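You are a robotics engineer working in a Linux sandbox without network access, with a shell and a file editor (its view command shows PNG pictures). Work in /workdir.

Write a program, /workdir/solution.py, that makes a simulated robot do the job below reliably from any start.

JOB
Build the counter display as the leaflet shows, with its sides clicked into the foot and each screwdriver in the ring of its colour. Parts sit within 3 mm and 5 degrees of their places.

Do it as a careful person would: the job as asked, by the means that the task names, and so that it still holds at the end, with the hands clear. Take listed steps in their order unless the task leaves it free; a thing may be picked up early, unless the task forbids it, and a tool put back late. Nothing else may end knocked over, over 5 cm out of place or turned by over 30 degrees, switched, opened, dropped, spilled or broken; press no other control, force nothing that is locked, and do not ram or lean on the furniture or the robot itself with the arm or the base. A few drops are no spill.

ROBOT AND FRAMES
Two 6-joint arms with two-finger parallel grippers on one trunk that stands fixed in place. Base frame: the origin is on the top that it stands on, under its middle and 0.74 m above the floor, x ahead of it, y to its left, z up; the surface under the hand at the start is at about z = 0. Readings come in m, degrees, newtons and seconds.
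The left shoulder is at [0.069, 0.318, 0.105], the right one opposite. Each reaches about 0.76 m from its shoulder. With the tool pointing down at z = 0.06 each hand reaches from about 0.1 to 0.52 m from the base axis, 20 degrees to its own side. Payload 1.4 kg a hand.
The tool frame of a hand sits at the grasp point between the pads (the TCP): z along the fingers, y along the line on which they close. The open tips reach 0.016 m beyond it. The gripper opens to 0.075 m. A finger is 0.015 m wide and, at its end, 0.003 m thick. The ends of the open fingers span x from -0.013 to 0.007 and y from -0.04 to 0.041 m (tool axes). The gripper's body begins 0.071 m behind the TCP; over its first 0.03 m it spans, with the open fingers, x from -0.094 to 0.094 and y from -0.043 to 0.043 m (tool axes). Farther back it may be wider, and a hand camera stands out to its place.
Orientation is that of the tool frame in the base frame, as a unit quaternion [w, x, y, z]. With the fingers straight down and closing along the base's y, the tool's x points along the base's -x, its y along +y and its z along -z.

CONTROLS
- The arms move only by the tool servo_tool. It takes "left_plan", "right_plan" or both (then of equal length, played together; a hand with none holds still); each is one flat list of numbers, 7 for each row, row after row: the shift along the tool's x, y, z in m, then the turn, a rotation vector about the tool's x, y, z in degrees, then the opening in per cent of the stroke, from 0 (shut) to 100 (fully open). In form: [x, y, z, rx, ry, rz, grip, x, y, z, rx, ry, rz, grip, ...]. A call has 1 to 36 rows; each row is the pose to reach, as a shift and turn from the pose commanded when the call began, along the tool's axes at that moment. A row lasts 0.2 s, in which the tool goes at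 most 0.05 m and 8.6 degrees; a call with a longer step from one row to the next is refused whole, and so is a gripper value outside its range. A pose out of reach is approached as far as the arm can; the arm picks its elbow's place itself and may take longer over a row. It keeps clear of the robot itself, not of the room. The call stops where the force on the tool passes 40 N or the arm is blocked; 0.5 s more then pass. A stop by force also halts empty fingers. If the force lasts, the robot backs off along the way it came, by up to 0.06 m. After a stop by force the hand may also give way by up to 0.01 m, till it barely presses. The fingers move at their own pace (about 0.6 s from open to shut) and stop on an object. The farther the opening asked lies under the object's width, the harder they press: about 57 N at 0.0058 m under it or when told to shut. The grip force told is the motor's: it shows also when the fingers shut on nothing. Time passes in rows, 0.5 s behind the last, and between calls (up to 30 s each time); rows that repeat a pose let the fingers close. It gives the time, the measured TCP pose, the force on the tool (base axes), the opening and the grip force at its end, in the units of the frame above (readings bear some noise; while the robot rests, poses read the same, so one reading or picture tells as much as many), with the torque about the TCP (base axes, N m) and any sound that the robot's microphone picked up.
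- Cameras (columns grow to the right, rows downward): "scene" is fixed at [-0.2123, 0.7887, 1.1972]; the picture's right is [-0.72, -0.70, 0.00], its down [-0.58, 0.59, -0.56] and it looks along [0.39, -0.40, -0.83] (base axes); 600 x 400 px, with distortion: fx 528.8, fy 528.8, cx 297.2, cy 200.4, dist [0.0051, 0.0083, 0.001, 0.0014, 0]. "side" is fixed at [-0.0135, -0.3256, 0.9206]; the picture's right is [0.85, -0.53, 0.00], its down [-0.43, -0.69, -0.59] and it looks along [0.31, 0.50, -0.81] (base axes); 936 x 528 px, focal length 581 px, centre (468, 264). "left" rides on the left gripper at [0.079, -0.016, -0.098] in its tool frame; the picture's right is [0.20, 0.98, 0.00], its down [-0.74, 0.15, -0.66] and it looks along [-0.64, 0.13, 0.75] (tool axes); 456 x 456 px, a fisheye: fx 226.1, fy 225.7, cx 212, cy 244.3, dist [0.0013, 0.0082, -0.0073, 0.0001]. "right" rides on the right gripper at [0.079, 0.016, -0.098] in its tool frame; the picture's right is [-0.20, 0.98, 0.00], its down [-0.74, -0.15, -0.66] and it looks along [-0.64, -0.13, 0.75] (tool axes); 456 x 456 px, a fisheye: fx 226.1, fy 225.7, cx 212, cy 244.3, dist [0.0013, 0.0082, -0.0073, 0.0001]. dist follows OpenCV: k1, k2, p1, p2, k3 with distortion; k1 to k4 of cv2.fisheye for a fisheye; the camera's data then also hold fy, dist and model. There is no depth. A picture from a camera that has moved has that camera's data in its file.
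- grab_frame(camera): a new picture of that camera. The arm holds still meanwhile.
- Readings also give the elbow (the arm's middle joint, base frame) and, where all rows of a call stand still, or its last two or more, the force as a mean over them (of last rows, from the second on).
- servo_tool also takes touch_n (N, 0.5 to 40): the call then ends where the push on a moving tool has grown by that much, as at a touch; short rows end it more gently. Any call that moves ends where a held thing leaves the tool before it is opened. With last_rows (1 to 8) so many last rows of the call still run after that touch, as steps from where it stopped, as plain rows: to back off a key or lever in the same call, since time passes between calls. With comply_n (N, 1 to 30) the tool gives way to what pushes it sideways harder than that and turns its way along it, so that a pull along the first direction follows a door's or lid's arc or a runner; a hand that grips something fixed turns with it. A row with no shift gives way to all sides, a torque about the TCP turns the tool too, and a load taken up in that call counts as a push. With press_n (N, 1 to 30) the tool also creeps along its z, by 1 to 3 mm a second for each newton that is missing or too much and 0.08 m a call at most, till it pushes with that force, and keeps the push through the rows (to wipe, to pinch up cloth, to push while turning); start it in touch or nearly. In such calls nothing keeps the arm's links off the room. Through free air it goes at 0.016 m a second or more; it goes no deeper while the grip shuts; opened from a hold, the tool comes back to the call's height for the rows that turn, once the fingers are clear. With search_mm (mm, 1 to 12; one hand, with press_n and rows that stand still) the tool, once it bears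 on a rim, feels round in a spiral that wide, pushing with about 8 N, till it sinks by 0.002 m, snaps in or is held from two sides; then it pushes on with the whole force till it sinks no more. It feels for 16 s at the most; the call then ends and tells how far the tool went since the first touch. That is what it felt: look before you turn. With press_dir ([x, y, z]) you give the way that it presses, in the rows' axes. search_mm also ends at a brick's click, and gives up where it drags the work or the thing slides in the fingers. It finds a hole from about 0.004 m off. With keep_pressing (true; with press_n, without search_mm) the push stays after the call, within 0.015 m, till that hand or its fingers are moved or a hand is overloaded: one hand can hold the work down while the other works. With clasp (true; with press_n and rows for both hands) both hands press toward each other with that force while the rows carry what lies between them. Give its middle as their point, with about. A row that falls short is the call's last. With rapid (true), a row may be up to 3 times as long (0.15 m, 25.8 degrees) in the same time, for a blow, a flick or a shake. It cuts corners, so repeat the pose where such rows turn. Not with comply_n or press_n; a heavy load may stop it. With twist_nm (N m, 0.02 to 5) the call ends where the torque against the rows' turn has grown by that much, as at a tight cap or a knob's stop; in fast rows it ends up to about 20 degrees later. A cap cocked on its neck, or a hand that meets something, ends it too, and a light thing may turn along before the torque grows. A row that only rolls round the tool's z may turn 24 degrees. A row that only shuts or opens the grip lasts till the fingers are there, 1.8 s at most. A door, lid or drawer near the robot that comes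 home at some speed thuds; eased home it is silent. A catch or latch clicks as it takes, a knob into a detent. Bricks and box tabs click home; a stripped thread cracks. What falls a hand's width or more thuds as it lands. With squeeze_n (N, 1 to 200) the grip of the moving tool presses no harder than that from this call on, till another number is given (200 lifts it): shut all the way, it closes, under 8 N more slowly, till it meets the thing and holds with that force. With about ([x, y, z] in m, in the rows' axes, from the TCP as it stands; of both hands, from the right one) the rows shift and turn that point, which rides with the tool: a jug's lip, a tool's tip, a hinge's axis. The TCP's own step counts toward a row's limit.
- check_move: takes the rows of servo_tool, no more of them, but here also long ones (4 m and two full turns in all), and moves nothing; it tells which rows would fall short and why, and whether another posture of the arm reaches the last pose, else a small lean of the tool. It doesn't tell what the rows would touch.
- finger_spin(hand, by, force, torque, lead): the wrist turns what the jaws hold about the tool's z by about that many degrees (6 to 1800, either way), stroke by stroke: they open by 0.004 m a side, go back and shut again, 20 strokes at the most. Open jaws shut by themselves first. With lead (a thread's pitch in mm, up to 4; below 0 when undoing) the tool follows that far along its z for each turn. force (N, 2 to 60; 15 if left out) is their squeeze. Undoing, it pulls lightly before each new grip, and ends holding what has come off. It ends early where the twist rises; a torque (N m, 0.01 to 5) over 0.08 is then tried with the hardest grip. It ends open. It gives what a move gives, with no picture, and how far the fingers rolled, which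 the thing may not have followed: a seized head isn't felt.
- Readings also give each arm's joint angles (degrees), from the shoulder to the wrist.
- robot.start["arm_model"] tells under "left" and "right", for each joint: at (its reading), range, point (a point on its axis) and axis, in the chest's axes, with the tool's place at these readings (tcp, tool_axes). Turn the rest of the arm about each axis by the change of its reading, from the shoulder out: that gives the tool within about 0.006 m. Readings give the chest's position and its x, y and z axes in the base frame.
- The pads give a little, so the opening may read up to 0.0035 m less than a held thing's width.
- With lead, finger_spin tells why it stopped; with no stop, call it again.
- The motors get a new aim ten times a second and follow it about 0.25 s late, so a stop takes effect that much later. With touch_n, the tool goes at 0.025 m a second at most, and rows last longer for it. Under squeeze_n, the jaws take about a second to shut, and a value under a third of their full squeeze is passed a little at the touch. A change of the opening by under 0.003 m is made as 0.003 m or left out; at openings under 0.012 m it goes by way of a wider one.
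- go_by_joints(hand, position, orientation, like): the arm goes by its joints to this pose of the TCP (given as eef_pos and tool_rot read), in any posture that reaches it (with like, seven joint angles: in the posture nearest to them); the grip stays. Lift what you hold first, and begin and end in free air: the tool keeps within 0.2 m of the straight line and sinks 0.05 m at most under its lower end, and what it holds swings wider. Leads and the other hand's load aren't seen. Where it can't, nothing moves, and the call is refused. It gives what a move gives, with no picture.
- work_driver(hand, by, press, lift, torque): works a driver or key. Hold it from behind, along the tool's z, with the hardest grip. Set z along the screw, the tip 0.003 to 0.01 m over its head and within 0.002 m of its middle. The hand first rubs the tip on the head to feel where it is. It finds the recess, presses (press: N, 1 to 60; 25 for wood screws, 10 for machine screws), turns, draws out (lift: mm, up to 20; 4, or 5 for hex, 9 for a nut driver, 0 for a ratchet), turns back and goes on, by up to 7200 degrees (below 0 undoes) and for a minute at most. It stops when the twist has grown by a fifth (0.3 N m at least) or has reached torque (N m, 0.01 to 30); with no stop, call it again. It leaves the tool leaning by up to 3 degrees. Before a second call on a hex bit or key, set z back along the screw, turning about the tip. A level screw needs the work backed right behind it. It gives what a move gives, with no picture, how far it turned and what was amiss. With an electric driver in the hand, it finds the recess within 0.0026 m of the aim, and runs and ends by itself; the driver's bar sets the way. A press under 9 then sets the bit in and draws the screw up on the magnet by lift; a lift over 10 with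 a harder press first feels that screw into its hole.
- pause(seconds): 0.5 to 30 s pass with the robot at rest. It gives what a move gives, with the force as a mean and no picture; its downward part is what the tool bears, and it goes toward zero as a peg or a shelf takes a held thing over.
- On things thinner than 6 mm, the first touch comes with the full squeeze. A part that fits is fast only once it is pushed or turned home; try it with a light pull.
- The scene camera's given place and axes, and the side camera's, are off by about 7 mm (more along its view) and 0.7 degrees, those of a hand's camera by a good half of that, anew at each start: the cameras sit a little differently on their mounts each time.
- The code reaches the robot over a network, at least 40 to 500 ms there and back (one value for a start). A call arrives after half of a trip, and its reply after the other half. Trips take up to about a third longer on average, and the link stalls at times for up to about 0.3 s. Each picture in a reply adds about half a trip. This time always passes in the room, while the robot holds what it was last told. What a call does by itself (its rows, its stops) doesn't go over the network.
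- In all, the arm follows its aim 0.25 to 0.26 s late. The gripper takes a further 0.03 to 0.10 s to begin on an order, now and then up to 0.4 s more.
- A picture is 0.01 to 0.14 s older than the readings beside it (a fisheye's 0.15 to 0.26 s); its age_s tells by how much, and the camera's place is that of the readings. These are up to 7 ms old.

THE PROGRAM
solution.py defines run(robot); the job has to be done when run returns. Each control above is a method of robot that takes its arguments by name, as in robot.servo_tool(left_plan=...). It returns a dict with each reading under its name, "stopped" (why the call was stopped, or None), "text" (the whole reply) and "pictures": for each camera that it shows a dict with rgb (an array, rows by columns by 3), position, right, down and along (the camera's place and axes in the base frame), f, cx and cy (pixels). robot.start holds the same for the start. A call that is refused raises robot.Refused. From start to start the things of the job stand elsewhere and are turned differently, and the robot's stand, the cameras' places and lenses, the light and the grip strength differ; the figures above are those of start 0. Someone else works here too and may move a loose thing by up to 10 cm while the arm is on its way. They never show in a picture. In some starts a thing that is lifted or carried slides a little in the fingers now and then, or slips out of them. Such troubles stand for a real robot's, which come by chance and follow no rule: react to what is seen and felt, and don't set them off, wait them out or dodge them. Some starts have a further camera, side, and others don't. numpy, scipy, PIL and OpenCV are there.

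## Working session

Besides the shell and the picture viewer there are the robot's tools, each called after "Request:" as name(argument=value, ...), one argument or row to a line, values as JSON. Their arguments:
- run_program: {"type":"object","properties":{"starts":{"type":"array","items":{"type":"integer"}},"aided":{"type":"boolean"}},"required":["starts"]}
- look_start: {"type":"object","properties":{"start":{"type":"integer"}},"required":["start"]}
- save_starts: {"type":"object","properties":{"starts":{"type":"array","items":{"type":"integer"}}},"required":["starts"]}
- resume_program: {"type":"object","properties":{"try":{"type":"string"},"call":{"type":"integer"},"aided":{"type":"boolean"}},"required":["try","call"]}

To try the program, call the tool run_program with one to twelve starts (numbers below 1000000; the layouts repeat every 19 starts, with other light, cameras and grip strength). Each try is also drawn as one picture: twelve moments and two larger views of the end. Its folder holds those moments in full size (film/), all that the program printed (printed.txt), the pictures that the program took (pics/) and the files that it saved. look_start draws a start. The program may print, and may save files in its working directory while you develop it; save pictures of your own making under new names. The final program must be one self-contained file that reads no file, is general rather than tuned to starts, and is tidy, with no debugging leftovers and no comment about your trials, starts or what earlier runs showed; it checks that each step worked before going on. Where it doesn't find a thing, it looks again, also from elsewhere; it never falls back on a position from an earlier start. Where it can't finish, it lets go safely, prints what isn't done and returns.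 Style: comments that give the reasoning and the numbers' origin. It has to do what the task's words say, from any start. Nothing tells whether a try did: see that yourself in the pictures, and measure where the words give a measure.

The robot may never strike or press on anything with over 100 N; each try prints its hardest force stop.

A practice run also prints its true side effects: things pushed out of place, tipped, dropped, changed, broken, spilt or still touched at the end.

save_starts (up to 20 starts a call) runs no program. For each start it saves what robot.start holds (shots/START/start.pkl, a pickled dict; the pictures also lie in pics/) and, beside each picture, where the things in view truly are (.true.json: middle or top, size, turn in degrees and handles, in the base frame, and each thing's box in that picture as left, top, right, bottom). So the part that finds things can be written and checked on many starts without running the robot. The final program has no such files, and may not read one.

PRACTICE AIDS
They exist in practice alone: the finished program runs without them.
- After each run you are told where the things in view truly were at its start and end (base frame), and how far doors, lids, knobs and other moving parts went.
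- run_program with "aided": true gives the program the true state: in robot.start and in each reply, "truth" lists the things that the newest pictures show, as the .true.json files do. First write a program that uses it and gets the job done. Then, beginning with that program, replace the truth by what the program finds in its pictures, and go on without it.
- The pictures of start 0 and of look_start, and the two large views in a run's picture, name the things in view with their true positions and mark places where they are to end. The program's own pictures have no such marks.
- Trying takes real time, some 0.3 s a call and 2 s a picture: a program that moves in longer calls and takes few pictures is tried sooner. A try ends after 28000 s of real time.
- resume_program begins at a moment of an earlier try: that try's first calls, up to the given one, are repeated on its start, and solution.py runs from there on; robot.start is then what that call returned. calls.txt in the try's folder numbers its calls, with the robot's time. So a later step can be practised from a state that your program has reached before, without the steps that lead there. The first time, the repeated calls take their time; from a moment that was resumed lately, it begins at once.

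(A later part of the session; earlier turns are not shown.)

Request:
run_program(
  starts=[63,64,65,66,67,68,69,70,71,72,73,74],
)

```text
start 63: the program ran to its end; ended at 1132 s after 533 calls; force stops 0; side effects: none; picture: runs/041_start63/film.png
truly, at the start (base frame, m): display foot middle [0.359, 0.34, 0.013], turned -89.0 degrees; display sign middle [0.338, 0.008, 0.06], turned -12.0 degrees; green stubby screwdriver middle [0.127, 0.471, 0.013], turned -30.0 degrees; orange stubby screwdriver middle [0.134, 0.679, 0.013], turned 31.0 degrees; two-hole rail middle [0.232, 0.379, 0.007], turned 91.0 degrees; red screwdriver middle [0.413, 0.619, 0.013], turned 84.0 degrees; blue screwdriver middle [0.417, 0.708, 0.013], turned 101.0 degrees; yellow screwdriver middle [0.38, 0.532, 0.013], turned 84.0 degrees; three-hole rail middle [0.468, 0.344, 0.007], turned -90.0 degrees; stepped display side middle [0.329, 0.153, 0.101], turned -102.0 degrees; stepped display side middle [0.314, 0.085, 0.101], turned -102.0 degrees; clear model cover middle [0.425, -0.17, 0.012], turned -90.0 degrees; wide bronze bush middle [0.27, -0.25, 0.005], turned -90.0 degrees; ratchet model base middle [0.325, -0.42, 0.037], turned -90.0 degrees; toothed ratchet wheel middle [0.275, -0.16, 0.025], turned -90.0 degrees; display leaflet middle [0.624, 0.365, 0.133], turned -90.0 degrees
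truly, at the end (base frame, m): display foot middle [0.359, 0.34, 0.013], turned -89.0 degrees; display sign middle [0.409, 0.341, 0.216], turned -89.0 degrees; green stubby screwdriver middle [0.32, 0.377, 0.098], turned -110.0 degrees; orange stubby screwdriver middle [0.322, 0.302, 0.098], turned -122.0 degrees; two-hole rail middle [0.32, 0.34, 0.081], turned -89.0 degrees; red screwdriver middle [0.369, 0.412, 0.136], turned -122.0 degrees; blue screwdriver middle [0.371, 0.34, 0.136], turned -126.0 degrees; yellow screwdriver middle [0.373, 0.269, 0.136], turned -49.0 degrees; three-hole rail middle [0.371, 0.341, 0.129], turned -89.0 degrees; stepped display side middle [0.358, 0.45, 0.102], turned -89.0 degrees; stepped display side middle [0.36, 0.231, 0.102], turned -89.0 degrees; ratchet model base middle [0.325, -0.42, 0.037], turned -90.0 degrees; green model pawl middle [0.317, -0.623, 0.011], turned -82.0 degrees; wide bronze bush middle [0.27, -0.25, 0.005], turned -90.0 degrees; red model pawl middle [0.323, -0.733, 0.011], turned -98.0 degrees; toothed ratchet wheel middle [0.275, -0.16, 0.025], turned -90.0 degrees
truly, parts that move: brown mailer right inner wall turns from 90 (shut) to 0 (open) degrees: -0 at the start, -0 to -0 on the way, -0 at the end
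[80] install: the right arm was held up
[169] The display is built.

start 64: the program ran to its end; ended at 1043 s after 472 calls; force stops 0; side effects: none; picture: runs/041_start64/film.png
truly, at the start (base frame, m): display foot middle [0.313, -0.057, 0.013], turned -85.0 degrees; display sign middle [0.329, -0.392, 0.06], turned 3.0 degrees; green stubby screwdriver middle [0.199, 0.163, 0.013], turned -29.0 degrees; orange stubby screwdriver middle [0.208, 0.284, 0.013], turned -14.0 degrees; two-hole rail middle [0.12, -0.043, 0.007], turned -93.0 degrees; red screwdriver middle [0.371, 0.212, 0.013], turned 92.0 degrees; blue screwdriver middle [0.486, 0.292, 0.013], turned 98.0 degrees; yellow screwdriver middle [0.371, 0.161, 0.013], turned 89.0 degrees; three-hole rail middle [0.457, -0.016, 0.007], turned -85.0 degrees; stepped display side middle [0.283, -0.255, 0.101], turned -87.0 degrees; stepped display side middle [0.286, -0.324, 0.101], turned -87.0 degrees; slotted panel rest middle [0.326, -0.322, 0.013], turned -87.0 degrees; yellow selector cam middle [0.265, -0.473, 0.029], turned -20.0 degrees; green grease tin middle [0.395, 0.52, 0.008], turned -90.0 degrees; yellow bit holder carton middle [0.245, 0.51, 0.008], turned 5.0 degrees; clear model cover middle [0.425, -0.57, 0.012], turned -90.0 degrees
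truly, at the end (base frame, m): display foot middle [0.313, -0.057, 0.013], turned -85.0 degrees; display sign middle [0.363, -0.054, 0.216], turned 95.0 degrees; green stubby screwdriver middle [0.271, -0.021, 0.098], turned -117.0 degrees; orange stubby screwdriver middle [0.278, -0.098, 0.098], turned -128.0 degrees; two-hole rail middle [0.275, -0.06, 0.081], turned -85.0 degrees; red screwdriver middle [0.318, 0.015, 0.136], turned -93.0 degrees; blue screwdriver middle [0.323, -0.055, 0.136], turned -85.0 degrees; yellow screwdriver middle [0.329, -0.127, 0.136], turned -79.0 degrees; three-hole rail middle [0.324, -0.056, 0.129], turned -85.0 degrees; stepped display side middle [0.304, 0.052, 0.102], turned -85.0 degrees; stepped display side middle [0.322, -0.167, 0.102], turned -85.0 degrees; yellow selector cam middle [0.265, -0.473, 0.029], turned -20.0 degrees; toothed ratchet wheel middle [0.275, -0.56, 0.025], turned -90.0 degrees; yellow bit holder carton middle [0.245, 0.51, 0.008], turned 5.0 degrees; brown mailer right inner wall middle [0.25, 0.629, 0.002], turned to -0.0 degrees (shut 90.0, open 0.0); slotted panel rest middle [0.326, -0.322, 0.013], turned -87.0 degrees
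truly, parts that move: brown mailer right inner wall turns from 90 (shut) to 0 (open) degrees: -0 at the start, -0 to -0 on the way, -0 at the end; brown mailer right wall top turns from 90 (shut) to 0 (open) degrees: -0 at the start, -0 to -0 on the way, -0 at the end; brown mailer right front ear turns from 90 (shut) to 0 (open) degrees: -0 at the start, -0 to -0 on the way, -0 at the end; brown mailer right outer wall turns from 90 (shut) to 0 (open) degrees: -0 at the start, -0 to -0 on the way, -0 at the end
[148] The display is built.

start 65: the program ran to its end; ended at 1167 s after 541 calls; force stops 0; side effects: none; picture: runs/041_start65/film.png
truly, at the start (base frame, m): display foot middle [0.324, 0.364, 0.013], turned -83.0 degrees; display sign middle [0.317, 0.031, 0.06], turned 9.0 degrees; green stubby screwdriver middle [0.227, 0.57, 0.013], turned -10.0 degrees; orange stubby screwdriver middle [0.234, 0.697, 0.013], turned 5.0 degrees; two-hole rail middle [0.092, 0.485, 0.007], turned -66.0 degrees; red screwdriver middle [0.387, 0.621, 0.013], turned 98.0 degrees; blue screwdriver middle [0.373, 0.704, 0.013], turned 93.0 degrees; yellow screwdriver middle [0.386, 0.554, 0.013], turned 95.0 degrees; three-hole rail middle [0.46, 0.356, 0.007], turned -84.0 degrees; stepped display side middle [0.256, 0.163, 0.101], turned -81.0 degrees; stepped display side middle [0.266, 0.094, 0.101], turned -81.0 degrees; clear model cover middle [0.425, -0.17, 0.012], turned -90.0 degrees; wide bronze bush middle [0.27, -0.25, 0.005], turned -90.0 degrees; ratchet model base middle [0.325, -0.42, 0.037], turned -90.0 degrees; display leaflet middle [0.611, 0.328, 0.133], turned -92.0 degrees; toothed ratchet wheel middle [0.275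, -0.16, 0.025], turned -90.0 degrees
truly, at the end (base frame, m): display foot middle [0.324, 0.364, 0.013], turned -83.0 degrees; display sign middle [0.374, 0.369, 0.216], turned 97.0 degrees; green stubby screwdriver middle [0.283, 0.397, 0.098], turned -104.0 degrees; orange stubby screwdriver middle [0.292, 0.321, 0.098], turned -47.0 degrees; two-hole rail middle [0.287, 0.359, 0.081], turned -83.0 degrees; red screwdriver middle [0.326, 0.436, 0.136], turned -111.0 degrees; blue screwdriver middle [0.336, 0.364, 0.136], turned -102.0 degrees; yellow screwdriver middle [0.346, 0.293, 0.136], turned -126.0 degrees; three-hole rail middle [0.336, 0.365, 0.129], turned -83.0 degrees; stepped display side middle [0.31, 0.473, 0.102], turned -83.0 degrees; stepped display side middle [0.338, 0.255, 0.102], turned -83.0 degrees; ratchet model base middle [0.325, -0.42, 0.037], turned -90.0 degrees; green model pawl middle [0.317, -0.623, 0.011], turned -82.0 degrees; wide bronze bush middle [0.27, -0.25, 0.005], turned -90.0 degrees; red model pawl middle [0.323, -0.733, 0.011], turned -98.0 degrees; toothed ratchet wheel middle [0.275, -0.16, 0.025], turned -90.0 degrees
truly, parts that move: brown mailer right inner wall turns from 90 (shut) to 0 (open) degrees: -0 at the start, -0 to -0 on the way, -0 at the end
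[107] install: the left arm was stopped: stopped in row 7 (left hand): the held thing left the tool; the commanded pose is now the measured one
[181] The display is built.

start 66: the program ran to its end; ended at 1262 s after 581 calls; force stops 0; side effects: none; picture: runs/041_start66/film.png
truly, at the start (base frame, m): display foot middle [0.309, -0.05, 0.013], turned -82.0 degrees; display sign middle [0.335, -0.399, 0.06], turned 3.0 degrees; green stubby screwdriver middle [0.236, 0.167, 0.013], turned -5.0 degrees; orange stubby screwdriver middle [0.157, 0.2, 0.013], turned 30.0 degrees; two-hole rail middle [0.131, -0.006, 0.007], turned -73.0 degrees; red screwdriver middle [0.396, 0.214, 0.013], turned 85.0 degrees; blue screwdriver middle [0.391, 0.29, 0.013], turned 98.0 degrees; yellow screwdriver middle [0.401, 0.143, 0.013], turned 90.0 degrees; three-hole rail middle [0.452, -0.04, 0.007], turned -89.0 degrees; stepped display side middle [0.288, -0.261, 0.101], turned -87.0 degrees; stepped display side middle [0.292, -0.331, 0.101], turned -87.0 degrees; slotted panel rest middle [0.332, -0.329, 0.013], turned -87.0 degrees; yellow selector cam middle [0.265, -0.473, 0.029], turned -20.0 degrees; green grease tin middle [0.395, 0.52, 0.008], turned -90.0 degrees; yellow bit holder carton middle [0.245, 0.51, 0.008], turned 5.0 degrees; clear model cover middle [0.425, -0.57, 0.012], turned -90.0 degrees
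truly, at the end (base frame, m): display foot middle [0.309, -0.05, 0.013], turned -82.0 degrees; display sign middle [0.359, -0.043, 0.216], turned 98.0 degrees; green stubby screwdriver middle [0.265, -0.016, 0.098], turned -115.0 degrees; orange stubby screwdriver middle [0.277, -0.091, 0.098], turned -122.0 degrees; two-hole rail middle [0.271, -0.054, 0.081], turned -82.0 degrees; red screwdriver middle [0.313, 0.022, 0.136], turned -144.0 degrees; blue screwdriver middle [0.322, -0.049, 0.136], turned -81.0 degrees; yellow screwdriver middle [0.332, -0.119, 0.136], turned -81.0 degrees; three-hole rail middle [0.322, -0.048, 0.129], turned -82.0 degrees; stepped display side middle [0.295, 0.059, 0.102], turned -83.0 degrees; stepped display side middle [0.324, -0.159, 0.102], turned -83.0 degrees; yellow selector cam middle [0.265, -0.473, 0.029], turned -20.0 degrees; yellow bit holder carton middle [0.245, 0.51, 0.008], turned 5.0 degrees; toothed ratchet wheel middle [0.275, -0.56, 0.025], turned -90.0 degrees; brown mailer right inner wall middle [0.25, 0.629, 0.002], turned to -0.0 degrees (shut 90.0, open 0.0); brown mailer right wall top middle [0.25, 0.66, 0.002], turned to -0.0 degrees (shut 90.0, open 0.0)
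truly, parts that move: brown mailer right inner wall turns from 90 (shut) to 0 (open) degrees: -0 at the start, -0 to -0 on the way, -0 at the end; brown mailer right wall top turns from 90 (shut) to 0 (open) degrees: -0 at the start, -0 to -0 on the way, -0 at the end; brown mailer right outer wall turns from 90 (shut) to 0 (open) degrees: -0 at the start, -0 to -0 on the way, -0 at the end; brown mailer right front ear turns from 90 (shut) to 0 (open) degrees: -0 at the start, -0 to -0 on the way, -0 at the end
[59] install: the three-hole rail sits 13.3 mm off its place
[61] install: the three-hole rail sits 11.6 mm off its place
[63] install: the three-hole rail sits 9.5 mm off its place
[141] install: the left arm was stopped: stopped in row 8 (left hand): the held thing left the tool; the commanded pose is now the measured one
[198] The display is built.

start 67: the program ran to its end; ended at 1102 s after 450 calls; force stops 0; side effects: none; picture: runs/041_start67/film.png
truly, at the start (base frame, m): display foot middle [0.295, 0.165, 0.013], turned -90.0 degrees; display sign middle [0.323, -0.206, 0.06], turned 0.0 degrees; green stubby screwdriver middle [0.178, 0.378, 0.013], turned -4.0 degrees; orange stubby screwdriver middle [0.181, 0.497, 0.013], turned -3.0 degrees; two-hole rail middle [0.159, 0.177, 0.007], turned -96.0 degrees; red screwdriver middle [0.321, 0.411, 0.013], turned 95.0 degrees; blue screwdriver middle [0.42, 0.497, 0.013], turned 80.0 degrees; yellow screwdriver middle [0.325, 0.355, 0.013], turned 91.0 degrees; three-hole rail middle [0.401, 0.129, 0.007], turned 88.0 degrees; stepped display side middle [0.283, -0.066, 0.101], turned -90.0 degrees; stepped display side middle [0.283, -0.136, 0.101], turned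 -90.0 degrees; yellow bit holder carton middle [0.195, 0.71, 0.008], turned 5.0 degrees; clear model cover middle [0.375, -0.37, 0.012], turned -90.0 degrees; green grease tin middle [0.345, 0.72, 0.008], turned -90.0 degrees; slotted panel rest middle [0.323, -0.136, 0.013], turned -90.0 degrees; yellow selector cam middle [0.215, -0.273, 0.029], turned -20.0 degrees
truly, at the end (base frame, m): display foot middle [0.295, 0.165, 0.013], turned -90.0 degrees; display sign middle [0.345, 0.165, 0.216], turned 90.0 degrees; green stubby screwdriver middle [0.257, 0.203, 0.098], turned -82.0 degrees; orange stubby screwdriver middle [0.257, 0.126, 0.098], turned -113.0 degrees; two-hole rail middle [0.257, 0.165, 0.081], turned -90.0 degrees; red screwdriver middle [0.306, 0.237, 0.136], turned -81.0 degrees; blue screwdriver middle [0.306, 0.165, 0.136], turned -67.0 degrees; yellow screwdriver middle [0.308, 0.093, 0.136], turned -81.0 degrees; three-hole rail middle [0.307, 0.165, 0.129], turned -90.0 degrees; stepped display side middle [0.295, 0.275, 0.102], turned -90.0 degrees; stepped display side middle [0.295, 0.055, 0.102], turned -90.0 degrees; wide bronze bush middle [0.22, -0.45, 0.005], turned -90.0 degrees; toothed ratchet wheel middle [0.225, -0.36, 0.025], turned -90.0 degrees; ratchet model base middle [0.275, -0.62, 0.037], turned -90.0 degrees; yellow bit holder carton middle [0.195, 0.71, 0.008], turned 5.0 degrees; clear model cover middle [0.375, -0.37, 0.012], turned -90.0 degrees
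truly, parts that move: brown mailer right inner wall turns from 90 (shut) to 0 (open) degrees: -0 at the start, -0 to -0 on the way, -0 at the end
[151] The display is built.

start 68: the program ran to its end; ended at 993 s after 462 calls; force stops 0; side effects: none; picture: runs/041_start68/film.png
truly, at the start (base frame, m): display foot middle [0.319, -0.048, 0.013], turned -72.0 degrees; display sign middle [0.361, -0.386, 0.06], turned -3.0 degrees; green stubby screwdriver middle [0.156, 0.169, 0.013], turned -15.0 degrees; orange stubby screwdriver middle [0.251, 0.27, 0.013], turned -29.0 degrees; two-hole rail middle [0.153, -0.036, 0.007], turned 102.0 degrees; red screwdriver middle [0.404, 0.225, 0.013], turned 94.0 degrees; blue screwdriver middle [0.459, 0.312, 0.013], turned 81.0 degrees; yellow screwdriver middle [0.37, 0.164, 0.013], turned 90.0 degrees; three-hole rail middle [0.47, -0.008, 0.007], turned -89.0 degrees; stepped display side middle [0.327, -0.239, 0.101], turned -93.0 degrees; stepped display side middle [0.323, -0.316, 0.101], turned -93.0 degrees; slotted panel rest middle [0.363, -0.316, 0.013], turned -93.0 degrees; yellow selector cam middle [0.265, -0.473, 0.029], turned -20.0 degrees; green grease tin middle [0.395, 0.52, 0.008], turned -90.0 degrees; yellow bit holder carton middle [0.245, 0.51, 0.008], turned 5.0 degrees; clear model cover middle [0.425, -0.57, 0.012], turned -90.0 degrees
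truly, at the end (base frame, m): display foot middle [0.319, -0.048, 0.013], turned -72.0 degrees; display sign middle [0.367, -0.032, 0.216], turned 107.0 degrees; green stubby screwdriver middle [0.27, -0.022, 0.098], turned -154.0 degrees; orange stubby screwdriver middle [0.294, -0.095, 0.098], turned -106.0 degrees; two-hole rail middle [0.283, -0.059, 0.081], turned -72.0 degrees; red screwdriver middle [0.309, 0.025, 0.136], turned -82.0 degrees; blue screwdriver middle [0.33, -0.043, 0.136], turned -81.0 degrees; yellow screwdriver middle [0.351, -0.112, 0.136], turned -105.0 degrees; three-hole rail middle [0.33, -0.044, 0.129], turned -73.0 degrees; stepped display side middle [0.285, 0.057, 0.102], turned -73.0 degrees; stepped display side middle [0.352, -0.152, 0.102], turned -72.0 degrees; yellow selector cam middle [0.265, -0.473, 0.029], turned -20.0 degrees; yellow bit holder carton middle [0.245, 0.51, 0.008], turned 5.0 degrees; toothed ratchet wheel middle [0.275, -0.56, 0.025], turned -90.0 degrees; brown mailer right inner wall middle [0.25, 0.629, 0.002], turned to -0.0 degrees (shut 90.0, open 0.0); brown mailer right wall top middle [0.25, 0.66, 0.002], turned to -0.0 degrees (shut 90.0, open 0.0)
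truly, parts that move: brown mailer right inner wall turns from 90 (shut) to 0 (open) degrees: -0 at the start, -0 to -0 on the way, -0 at the end; brown mailer right wall top turns from 90 (shut) to 0 (open) degrees: -0 at the start, -0 to -0 on the way, -0 at the end; brown mailer right front ear turns from 90 (shut) to 0 (open) degrees: -0 at the start, -0 to -0 on the way, -0 at the end; brown mailer right outer wall turns from 90 (shut) to 0 (open) degrees: -0 at the start, -0 to -0 on the way, -0 at the end
[157] The display is built.

start 69: the program ran to its end; ended at 1137 s after 484 calls; force stops 0; side effects: none; picture: runs/041_start69/film.png
truly, at the start (base frame, m): display foot middle [0.336, 0.272, 0.013], turned -82.0 degrees; display sign middle [0.243, -0.081, 0.06], turned 0.0 degrees; green stubby screwdriver middle [0.13, 0.425, 0.013], turned -23.0 degrees; orange stubby screwdriver middle [0.193, 0.544, 0.013], turned 19.0 degrees; two-hole rail middle [0.202, 0.238, 0.007], turned -89.0 degrees; red screwdriver middle [0.376, 0.531, 0.013], turned 89.0 degrees; blue screwdriver middle [0.393, 0.589, 0.013], turned 85.0 degrees; yellow screwdriver middle [0.405, 0.468, 0.013], turned 95.0 degrees; three-hole rail middle [0.471, 0.24, 0.007], turned -89.0 degrees; stepped display side middle [0.203, 0.059, 0.101], turned -90.0 degrees; stepped display side middle [0.203, -0.011, 0.101], turned -90.0 degrees; clear model cover middle [0.425, -0.27, 0.012], turned -90.0 degrees; toothed ratchet wheel middle [0.275, -0.26, 0.025], turned -90.0 degrees; wide bronze bush middle [0.27, -0.35, 0.005], turned -90.0 degrees; yellow selector cam middle [0.265, -0.173, 0.029], turned -20.0 degrees; display leaflet middle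 [0.616, 0.215, 0.133], turned -89.0 degrees
truly, at the end (base frame, m): display foot middle [0.314, 0.227, 0.013], turned -85.0 degrees; display sign middle [0.364, 0.23, 0.216], turned -85.0 degrees; green stubby screwdriver middle [0.273, 0.261, 0.098], turned -65.0 degrees; orange stubby screwdriver middle [0.278, 0.187, 0.098], turned -87.0 degrees; two-hole rail middle [0.276, 0.224, 0.081], turned -85.0 degrees; red screwdriver middle [0.32, 0.3, 0.136], turned -124.0 degrees; blue screwdriver middle [0.326, 0.229, 0.136], turned -139.0 degrees; yellow screwdriver middle [0.333, 0.158, 0.136], turned -61.0 degrees; three-hole rail middle [0.326, 0.228, 0.129], turned -85.0 degrees; stepped display side middle [0.305, 0.337, 0.102], turned -85.0 degrees; stepped display side middle [0.323, 0.117, 0.102], turned -85.0 degrees; ratchet model base middle [0.325, -0.52, 0.037], turned -90.0 degrees; wide bronze bush middle [0.27, -0.35, 0.005], turned -90.0 degrees; toothed ratchet wheel middle [0.275, -0.26, 0.025], turned -90.0 degrees; green model pawl middle [0.317, -0.723, 0.011], turned -82.0 degrees; clear model cover middle [0.425, -0.27, 0.012], turned -90.0 degrees
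truly, parts that move: brown mailer right inner wall turns from 90 (shut) to 0 (open) degrees: -0 at the start, -0 to -0 on the way, -0 at the end
[150] The display is built.

start 70: the program ran to its end; ended at 1177 s after 498 calls; force stops 0; side effects: none; picture: runs/041_start70/film.png
truly, at the start (base frame, m): display foot middle [0.326, 0.246, 0.013], turned -90.0 degrees; display sign middle [0.303, -0.102, 0.06], turned 3.0 degrees; green stubby screwdriver middle [0.181, 0.433, 0.013], turned 3.0 degrees; orange stubby screwdriver middle [0.167, 0.562, 0.013], turned -15.0 degrees; two-hole rail middle [0.176, 0.23, 0.007], turned -78.0 degrees; red screwdriver middle [0.366, 0.51, 0.013], turned 90.0 degrees; blue screwdriver middle [0.461, 0.584, 0.013], turned 104.0 degrees; yellow screwdriver middle [0.372, 0.438, 0.013], turned 94.0 degrees; three-hole rail middle [0.452, 0.267, 0.007], turned 91.0 degrees; stepped display side middle [0.254, 0.035, 0.101], turned -87.0 degrees; stepped display side middle [0.258, -0.035, 0.101], turned -87.0 degrees; clear model cover middle [0.425, -0.27, 0.012], turned -90.0 degrees; toothed ratchet wheel middle [0.275, -0.26, 0.025], turned -90.0 degrees; wide bronze bush middle [0.27, -0.35, 0.005], turned -90.0 degrees; yellow selector cam middle [0.265, -0.173, 0.029], turned -20.0 degrees; yellow bit holder carton middle [0.245, 0.81, 0.008], turned 5.0 degrees
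truly, at the end (base frame, m): display foot middle [0.326, 0.246, 0.013], turned -90.0 degrees; display sign middle [0.377, 0.245, 0.216], turned -90.0 degrees; green stubby screwdriver middle [0.289, 0.284, 0.098], turned -130.0 degrees; orange stubby screwdriver middle [0.29, 0.208, 0.098], turned -81.0 degrees; two-hole rail middle [0.289, 0.246, 0.081], turned -90.0 degrees; red screwdriver middle [0.34, 0.319, 0.136], turned -133.0 degrees; blue screwdriver middle [0.34, 0.247, 0.136], turned -69.0 degrees; yellow screwdriver middle [0.339, 0.175, 0.136], turned -84.0 degrees; three-hole rail middle [0.339, 0.247, 0.129], turned -90.0 degrees; stepped display side middle [0.326, 0.356, 0.102], turned -90.0 degrees; stepped display side middle [0.327, 0.136, 0.102], turned -90.0 degrees; ratchet model base middle [0.325, -0.52, 0.037], turned -90.0 degrees; wide bronze bush middle [0.27, -0.35, 0.005], turned -90.0 degrees; toothed ratchet wheel middle [0.275, -0.26, 0.025], turned -90.0 degrees; green model pawl middle [0.317, -0.723, 0.011], turned -82.0 degrees; clear model cover middle [0.425, -0.27, 0.012], turned -90.0 degrees
truly, parts that move: brown mailer right inner wall turns from 90 (shut) to 0 (open) degrees: -0 at the start, -0 to -0 on the way, -0 at the end; brown mailer right wall top turns from 90 (shut) to 0 (open) degrees: -0 at the start, -0 to -0 on the way, -0 at the end
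[49] install: the left arm was stopped: stopped in row 7 (left hand): the held thing left the tool; the commanded pose is now the measured one
[124] install: out of the left arm's reach
[165] The display is built.

start 71: the program ran to its end; ended at 1089 s after 496 calls; force stops 0; side effects: none; picture: runs/041_start71/film.png
truly, at the start (base frame, m): display foot middle [0.351, 0.12, 0.013], turned -92.0 degrees; display sign middle [0.309, -0.253, 0.06], turned 3.0 degrees; green stubby screwdriver middle [0.208, 0.296, 0.013], turned -17.0 degrees; orange stubby screwdriver middle [0.132, 0.444, 0.013], turned 3.0 degrees; two-hole rail middle [0.208, 0.092, 0.007], turned -76.0 degrees; red screwdriver middle [0.382, 0.372, 0.013], turned 93.0 degrees; blue screwdriver middle [0.375, 0.449, 0.013], turned 100.0 degrees; yellow screwdriver middle [0.382, 0.321, 0.013], turned 91.0 degrees; three-hole rail middle [0.465, 0.115, 0.007], turned -90.0 degrees; stepped display side middle [0.261, -0.116, 0.101], turned -87.0 degrees; stepped display side middle [0.265, -0.186, 0.101], turned -87.0 degrees; yellow selector cam middle [0.265, -0.323, 0.029], turned -20.0 degrees; clear model cover middle [0.425, -0.42, 0.012], turned -90.0 degrees; slotted panel rest middle [0.305, -0.183, 0.013], turned -87.0 degrees; toothed ratchet wheel middle [0.275, -0.41, 0.025], turned -90.0 degrees; display leaflet middle [0.603, 0.138, 0.133], turned -89.0 degrees
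truly, at the end (base frame, m): display foot middle [0.351, 0.12, 0.013], turned -92.0 degrees; display sign middle [0.401, 0.118, 0.216], turned 88.0 degrees; green stubby screwdriver middle [0.314, 0.159, 0.098], turned -95.0 degrees; orange stubby screwdriver middle [0.311, 0.084, 0.098], turned -105.0 degrees; two-hole rail middle [0.313, 0.121, 0.081], turned -92.0 degrees; red screwdriver middle [0.366, 0.191, 0.136], turned -162.0 degrees; blue screwdriver middle [0.363, 0.12, 0.136], turned -63.0 degrees; yellow screwdriver middle [0.362, 0.047, 0.136], turned -72.0 degrees; three-hole rail middle [0.363, 0.119, 0.129], turned -92.0 degrees; stepped display side middle [0.354, 0.23, 0.102], turned -91.0 degrees; stepped display side middle [0.348, 0.01, 0.102], turned -92.0 degrees; wide bronze bush middle [0.27, -0.5, 0.005], turned -90.0 degrees; toothed ratchet wheel middle [0.275, -0.41, 0.025], turned -90.0 degrees; yellow selector cam middle [0.265, -0.323, 0.029], turned -20.0 degrees; clear model cover middle [0.425, -0.42, 0.012], turned -90.0 degrees; yellow bit holder carton middle [0.245, 0.66, 0.008], turned 5.0 degrees
truly, parts that move: brown mailer right inner wall turns from 90 (shut) to 0 (open) degrees: -0 at the start, -0 to -0 on the way, -0 at the end; brown mailer right wall top turns from 90 (shut) to 0 (open) degrees: -0 at the start, -0 to -0 on the way, -0 at the end
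[16] install: the left arm was held up
[158] The display is built.

start 72: the program ran to its end; ended at 1038 s after 461 calls; force stops 0; side effects: none; picture: runs/041_start72/film.png
truly, at the start (base frame, m): display foot middle [0.331, 0.259, 0.013], turned -95.0 degrees; display sign middle [0.325, -0.119, 0.06], turned -1.0 degrees; green stubby screwdriver middle [0.153, 0.468, 0.013], turned -18.0 degrees; orange stubby screwdriver middle [0.23, 0.577, 0.013], turned -8.0 degrees; two-hole rail middle [0.196, 0.218, 0.007], turned -81.0 degrees; red screwdriver middle [0.384, 0.523, 0.013], turned 94.0 degrees; blue screwdriver middle [0.415, 0.61, 0.013], turned 85.0 degrees; yellow screwdriver middle [0.385, 0.454, 0.013], turned 88.0 degrees; three-hole rail middle [0.458, 0.198, 0.007], turned -89.0 degrees; stepped display side middle [0.287, 0.021, 0.101], turned -91.0 degrees; stepped display side middle [0.286, -0.049, 0.101], turned -91.0 degrees; clear model cover middle [0.425, -0.27, 0.012], turned -90.0 degrees; toothed ratchet wheel middle [0.275, -0.26, 0.025], turned -90.0 degrees; wide bronze bush middle [0.27, -0.35, 0.005], turned -90.0 degrees; yellow selector cam middle [0.265, -0.173, 0.029], turned -20.0 degrees; yellow bit holder carton middle [0.245, 0.81, 0.008], turned 5.0 degrees
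truly, at the end (base frame, m): display foot middle [0.331, 0.259, 0.013], turned -95.0 degrees; display sign middle [0.382, 0.254, 0.216], turned -95.0 degrees; green stubby screwdriver middle [0.299, 0.301, 0.098], turned -124.0 degrees; orange stubby screwdriver middle [0.291, 0.225, 0.098], turned -67.0 degrees; two-hole rail middle [0.294, 0.262, 0.081], turned -95.0 degrees; red screwdriver middle [0.351, 0.33, 0.136], turned -111.0 degrees; blue screwdriver middle [0.343, 0.257, 0.136], turned -147.0 degrees; yellow screwdriver middle [0.337, 0.186, 0.136], turned -64.0 degrees; three-hole rail middle [0.344, 0.258, 0.129], turned -95.0 degrees; stepped display side middle [0.342, 0.368, 0.102], turned -95.0 degrees; stepped display side middle [0.321, 0.149, 0.102], turned -95.0 degrees; ratchet model base middle [0.325, -0.52, 0.037], turned -90.0 degrees; wide bronze bush middle [0.27, -0.35, 0.005], turned -90.0 degrees; toothed ratchet wheel middle [0.275, -0.26, 0.025], turned -90.0 degrees; green model pawl middle [0.317, -0.723, 0.011], turned -82.0 degrees; clear model cover middle [0.425, -0.27, 0.012], turned -90.0 degrees
truly, parts that move: brown mailer right inner wall turns from 90 (shut) to 0 (open) degrees: -0 at the start, -0 to -0 on the way, -0 at the end; brown mailer right wall top turns from 90 (shut) to 0 (open) degrees: -0 at the start, -0 to -0 on the way, -0 at the end
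[152] The display is built.

start 73: the program ran to its end; ended at 1259 s after 475 calls; force stops 0; side effects: none; picture: runs/041_start73/film.png
truly, at the start (base frame, m): display foot middle [0.35, 0.343, 0.013], turned -94.0 degrees; display sign middle [0.367, 0.009, 0.06], turned 12.0 degrees; green stubby screwdriver middle [0.194, 0.553, 0.013], turned -10.0 degrees; orange stubby screwdriver middle [0.148, 0.678, 0.013], turned -13.0 degrees; two-hole rail middle [0.202, 0.347, 0.007], turned -75.0 degrees; red screwdriver middle [0.381, 0.617, 0.013], turned 88.0 degrees; blue screwdriver middle [0.383, 0.672, 0.013], turned 92.0 degrees; yellow screwdriver middle [0.369, 0.539, 0.013], turned 95.0 degrees; three-hole rail middle [0.478, 0.36, 0.007], turned -94.0 degrees; stepped display side middle [0.298, 0.137, 0.101], turned -78.0 degrees; stepped display side middle [0.313, 0.069, 0.101], turned -78.0 degrees; clear model cover middle [0.425, -0.17, 0.012], turned -90.0 degrees; wide bronze bush middle [0.27, -0.25, 0.005], turned -90.0 degrees; ratchet model base middle [0.325, -0.42, 0.037], turned -90.0 degrees; toothed ratchet wheel middle [0.275, -0.16, 0.025], turned -90.0 degrees; display leaflet middle [0.624, 0.365, 0.133], turned -90.0 degrees
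truly, at the end (base frame, m): display foot middle [0.35, 0.343, 0.013], turned -94.0 degrees; display sign middle [0.401, 0.34, 0.216], turned -94.0 degrees; green stubby screwdriver middle [0.315, 0.382, 0.098], turned -97.0 degrees; orange stubby screwdriver middle [0.311, 0.307, 0.098], turned -127.0 degrees; two-hole rail middle [0.313, 0.345, 0.081], turned -94.0 degrees; red screwdriver middle [0.368, 0.413, 0.136], turned -117.0 degrees; blue screwdriver middle [0.363, 0.341, 0.136], turned -135.0 degrees; yellow screwdriver middle [0.359, 0.27, 0.136], turned -141.0 degrees; three-hole rail middle [0.362, 0.342, 0.129], turned -94.0 degrees; stepped display side middle [0.357, 0.453, 0.102], turned -93.0 degrees; stepped display side middle [0.343, 0.233, 0.102], turned -93.0 degrees; ratchet model base middle [0.325, -0.42, 0.037], turned -90.0 degrees; green model pawl middle [0.317, -0.623, 0.011], turned -82.0 degrees; red model pawl middle [0.323, -0.733, 0.011], turned -98.0 degrees; toothed ratchet wheel middle [0.275, -0.16, 0.025], turned -90.0 degrees; model leaflet middle [0.624, -0.42, 0.133], turned -90.0 degrees
truly, parts that move: brown mailer right inner wall turns from 90 (shut) to 0 (open) degrees: -0 at the start, -0 to -0 on the way, -0 at the end
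[162] The display is built.

start 74: the program ran to its end; ended at 1164 s after 497 calls; force stops 0; side effects: none; picture: runs/041_start74/film.png
truly, at the start (base frame, m): display foot middle [0.346, 0.087, 0.013], turned -88.0 degrees; display sign middle [0.333, -0.256, 0.06], turned -2.0 degrees; green stubby screwdriver middle [0.226, 0.275, 0.013], turned -5.0 degrees; two-hole rail middle [0.154, 0.098, 0.007], turned 98.0 degrees; red screwdriver middle [0.369, 0.331, 0.013], turned 92.0 degrees; blue screwdriver middle [0.39, 0.412, 0.013], turned 97.0 degrees; yellow screwdriver middle [0.365, 0.254, 0.013], turned 89.0 degrees; three-hole rail middle [0.462, 0.08, 0.007], turned -87.0 degrees; stepped display side middle [0.298, -0.114, 0.101], turned -92.0 degrees; stepped display side middle [0.296, -0.184, 0.101], turned -92.0 degrees; clear model cover middle [0.425, -0.47, 0.012], turned -90.0 degrees; yellow selector cam middle [0.265, -0.373, 0.029], turned -20.0 degrees; toothed ratchet wheel middle [0.275, -0.46, 0.025], turned -90.0 degrees; wide bronze bush middle [0.27, -0.55, 0.005], turned -90.0 degrees; display leaflet middle [0.61, 0.158, 0.133], turned -91.0 degrees; slotted panel rest middle [0.336, -0.186, 0.013], turned -92.0 degrees
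truly, at the end (base frame, m): display foot middle [0.346, 0.087, 0.013], turned -88.0 degrees; display sign middle [0.396, 0.088, 0.216], turned 92.0 degrees; green stubby screwdriver middle [0.306, 0.124, 0.098], turned -111.0 degrees; orange stubby screwdriver middle [0.309, 0.048, 0.098], turned -150.0 degrees; two-hole rail middle [0.307, 0.086, 0.081], turned -88.0 degrees; red screwdriver middle [0.356, 0.159, 0.136], turned -69.0 degrees; blue screwdriver middle [0.358, 0.087, 0.136], turned -66.0 degrees; yellow screwdriver middle [0.36, 0.014, 0.136], turned -92.0 degrees; three-hole rail middle [0.358, 0.087, 0.129], turned -88.0 degrees; stepped display side middle [0.342, 0.197, 0.102], turned -88.0 degrees; stepped display side middle [0.349, -0.023, 0.102], turned -88.0 degrees; toothed ratchet wheel middle [0.275, -0.46, 0.025], turned -90.0 degrees; yellow selector cam middle [0.265, -0.373, 0.029], turned -20.0 degrees; wide bronze bush middle [0.27, -0.55, 0.005], turned -90.0 degrees; yellow bit holder carton middle [0.245, 0.61, 0.008], turned 5.0 degrees; clear model cover middle [0.425, -0.47, 0.012], turned -90.0 degrees
truly, parts that move: brown mailer right inner wall turns from 90 (shut) to 0 (open) degrees: -0 at the start, -0 to -0 on the way, -0 at the end; brown mailer right wall top turns from 90 (shut) to 0 (open) degrees: -0 at the start, -0 to -0 on the way, -0 at the end
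[153] The display is built.
```

```bash
cd /workdir; ls; wc -l src/*; cat dev/build.sh; ls runs | tail -20
```

```text
__pycache__
dev
pics
runs
shots
solution.py
src
start0
v
   181 src/a_geometry.py
   269 src/b_shapes.py
   681 src/c_vision.py
   139 src/d_planner.py
   187 src/e_robot.py
   320 src/f_grasps.py
   202 src/g_handling.py
   409 src/h_job.py
  2388 total
#!/bin/bash
# usage: build.sh [main.py]  -> solution.py with debug hooks; no argument: final
cd /workdir
python3 - "$@" <<'P'
import glob,sys
s='\n\n'.join(open(f).read() for f in sorted(glob.glob('src/*.py')))
if len(sys.argv)>1: s+=open('dev/debug.py').read()+'\n'+open(sys.argv[1]).read()
exec(compile(s,'solution.py','exec'),{});open('solution.py','w').write(s)
P
038_start57
038_start58
038_start59
038_start60
038_start61
038_start62
039_start56
040_start53
041_start63
041_start64
041_start65
041_start66
041_start67
041_start68
041_start69
041_start70
041_start71
041_start72
041_start73
041_start74
```

```bash
cd /workdir; cat src/g_handling.py
```

```text
# ---------------------------------------------------------------------------------------------
# Taking and placing parts
# ---------------------------------------------------------------------------------------------

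SLIDE = spread((4.5, 0.6, 4.5), (1.2, 4.5, 1.2))   # in the tool's axes: a held thing slides along the pads
EMPTY = 0.002   # shut fingers read less than this; on the thinnest part they read 0.004 m


class Handler(Worker):
    def park(self, arm):
        if np.abs(arm.read_joints - PARK[arm.name]).max() > 5:
            self.travel(arm, PARK[arm.name])

    def other(self, arm):
        return next(each for each in self.arms.values() if each is not arm)

    def go(self, arm, tool):
        self.travel(arm, self.posture(arm, tool))

    def watch(self, arm, *wanted):
        """Looks, and follows what has been moved on the table: the wanted things, or what they stand
        on, and whatever else is not where it was."""
        picture, sights = self.look(arm.name)
        roots = [thing.root() for thing in wanted]
        roots += [thing.root() for thing, sight in sights.items()
                  if sight.share > 0.4 and borne_out(sights.values(), thing.root()) < 0.55]
        moved = [root for root in dict.fromkeys(roots) if root.shape and root.name != "leaflet"
                 and self.world.find_near(picture, root, sights.values())]
        return self.look(arm.name, picture) if moved else (picture, sights)

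    def viewpoints(self, *targets):
        """Brings the empty hands, the best view first, to where they see one of the targets (points
        and the direction that they face). Yields the arm and the target's number each time."""
        views = [(*plan_view(self.world, arm, *target), arm, k)
                 for arm in self.arms.values() if not self.held(arm) for k, target in enumerate(targets)]
        for score, joints, arm, k in sorted(views, key=lambda view: -view[0]):
            if score > 0:
                self.park(self.other(arm))
                self.travel(arm, joints)
                yield arm, k

    def examine(self, arms, thing, sigma, about=np.eye(4)):
        """Looks with each of these hands at a thing that may be off by `sigma` about a frame in its
        axes. Gives the sights of each picture."""
        def looks(pictures):
            for arm, picture in zip(arms, pictures):
                if thing.parent in self.arms.values():
                    thing.loosen(sigma / 3, about)
                yield self.look(arm.name, picture) if picture else self.watch(arm)

        views = list(looks([None] * len(arms)))
        own = [sights[thing] for _, sights in views if thing in sights]
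        if own and self.world.refit(own, sigma, about):
            views = list(looks([picture for picture, _ in views]))
        return [sights.values() for _, sights in views]

    def inspect(self, arm, *helpers):
        """Looks at a held thing, which may have slid in the pads, and at what lies round it. The
        hand's own camera sees the pads edge-on, so a helping hand's has the last word."""
        thing = self.held(arm)
        if arm.width < EMPTY:
            raise Trouble(f"the {thing.name} is not in the hand")
        return self.examine([arm, *helpers], thing, SLIDE, inverse(thing.pose))

    def search(self, thing):
        """Looks for a missing thing with the fixed cameras and from above, first from the postures
        nearest to where it was."""
        last, mark = thing.lost[:3, 3], 0
        views = [(self.arms[hand], np.array(joints, float)) for sweeps in SWEEPS for hand in HANDS for joints in sweeps[hand]]

        def off_centre(view):
            eye = view[0].tool(view[1]) @ view[0].camera.pose
            local = carry(inverse(eye), last)
            return np.linalg.norm(local) * (2 - unit(local)[2]) ** 3

        for name in self.world.cameras:
            if name not in HANDS and thing.name not in DRIVERS:
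                mark = self.world.find(self.look(name)[0], thing, *TABLE, mark)
        for arm, joints in sorted(views, key=off_centre):
            if not self.held(arm) and self.space(arm, others=False).clearance(joints[None])[0] > TRAVEL_GAP:
                self.park(self.other(arm))
                self.travel(arm, joints)
                found = self.world.find(self.watch(arm)[0], thing, *TABLE, mark)
                if found > SURE or found == mark > 0:
                    return
                mark = found
        if thing.lost is not None:
            raise Trouble(f"the {thing.name} is nowhere to be seen")

    def reach(self, arm, thing, hold, holds):
        """Brings the open fingers round a thing, with a look at each stage. Gives up, with False,
        if the thing turns out to lie elsewhere."""
        planned = thing.place()

        def tool(back):
            return thing.place() @ hold @ shift(z=-back)

        self.grip(arm, holds.opening)
        far = holds.back + 0.05
        self.go(arm, tool(far if self.space(arm).rate(tool(far)[None], need=0.01)[0] > 0 else holds.back))
        thing.loosen(spread(1, 0.5))
        for back, last in ((holds.back, False), (0, False), (0, True)):
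            if borne_out(self.watch(arm, thing)[1].values(), thing) < 0.25:
                if thing.parent is not self.other(arm):
                    thing.root().lose()
                raise Trouble(f"the {thing.name} is not where it was")
            moved, turned = gap(planned, thing.place())
            if moved > 0.015 or turned > 10:
                if last:
                    self.move(arm, arm.place() @ shift(z=-holds.back), 0.01)
                return False
            self.move(arm, tool(back), 0.0012 if last else 0.003, pace=0.008)
        return True

    def clamp(self, arm, thing, hold, holds):
        """Shuts the fingers. They centre the thing and turn it flat to their pads."""
        slip = to_step(inverse(arm.place()) @ thing.place() @ hold) * [1, 0, 1, 0, 1, 0]
        self.grip(arm, 0)
        if arm.width < EMPTY or abs(arm.width - holds.width) > 0.004:   # the pads give up to 3.5 mm
            self.grip(arm, holds.opening)
            raise Trouble(f"the fingers missed the {thing.name}")
        thing.reset(arm, from_step(slip) @ inverse(hold), np.zeros(6))
        thing.loosen(spread((0.5, 0.4, 0.5), (0.7, 0.5, 0.7)), inverse(thing.pose))

    def take(self, thing, planner):
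        arm, hold = planner.pick()
        self.park(self.other(arm))
        thing.tried.append((arm, hold))
        if self.reach(arm, thing, hold, planner.holds):
            self.clamp(arm, thing, hold, planner.holds)
            self.move(arm, up(planner.holds.lift) @ arm.place(), 0.006, pace=0.006)
            self.inspect(arm)
        else:
            thing.tried.pop()

    def hand_over(self, thing, planner):
        giver, taker = thing.parent, self.other(thing.parent)
        joints, hold = planner.meeting(giver, taker)
        self.park(taker)
        self.travel(giver, joints)
        self.inspect(giver)
        if self.reach(taker, thing, hold, planner.holds):
            self.clamp(taker, thing, hold, planner.holds)
            self.grip(giver, planner.holds.opening)
            self.move(giver, giver.place() @ shift(z=-planner.holds.back - 0.02), 0.01)
            self.inspect(taker)
            self.park(giver)

    def lay_down(self, thing, spot, holds):
        """Puts a held thing on the table or on the rest."""
        arm = thing.parent

        def tool(height):
            return up(height) @ spot @ inverse(thing.pose)

        self.go(arm, tool(holds.lift))
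        self.inspect(arm)
        self.move(arm, tool(0.006), pace=0.006)
        self.bear(arm, tool(-0.001), pace=0.002)
        self.grip(arm, holds.opening)
        stance, sigma = thing.shape.stances[0]
        thing.loosen(spread(1.5, 3))
        thing.settle(up(spot[2, 3] - stance[2, 3]) @ stance, sigma)
        self.move(arm, arm.place() @ shift(z=-holds.back), 0.005, pace=0.008)
        self.watch(arm, thing)

    def obtain(self, thing, goals, rise, ignore=()):
        """Gets a thing into a hand that can bring it to one of its goals, which a function gives, as
        they may move. Tells which."""
        for _ in range(8):
            for root in (self.things["foot"], thing.root()):
                if root.lost is not None:
                    self.search(root)
            planner = Planner(self.world, thing, goals(), rise, ignore)
            if thing.parent not in self.arms.values():
                self.take(thing, planner)
                continue
            ratings = planner.places(thing.parent, inverse(thing.pose)[None])[0]
            if ratings.max() > 0.05:
                return ratings.argmax()
            if thing.name in IN_REST:
                self.hand_over(thing, planner)
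            else:
                self.lay_down(thing, planner.spot(), planner.holds)
        raise Trouble(f"found no hold that brings the {thing.name} to its place")

    def recover(self):
        """After a trouble: notes what has left the hands, and draws them away from what they may touch."""
        for arm in self.arms.values():
            self.play(arm, [arm.aim] * 3)   # fingers that have just lost a thing take 0.6 s to shut
            thing = self.held(arm)
            if thing and arm.width < EMPTY:
                thing.lose(fallen=True)
            if not self.held(arm) and self.grips[arm.name] == 0:
                self.grip(arm, arm.width + 0.012)
            rise, back = grid([0, 0.025, 0.05], [0] if self.held(arm) else [0, 0.04])
            ways = up(rise) @ arm.place() @ shift(z=-back)
            joints, room = arm.solve(ways)
            gaps = np.minimum(self.space(arm).clearance(joints), 0.015) - 0.01 * (rise + back)
            best = np.argmax(np.where(room > 0, gaps, -1))
            if best:
                self.move(arm, ways[best], 0.012, pace=0.006)
```

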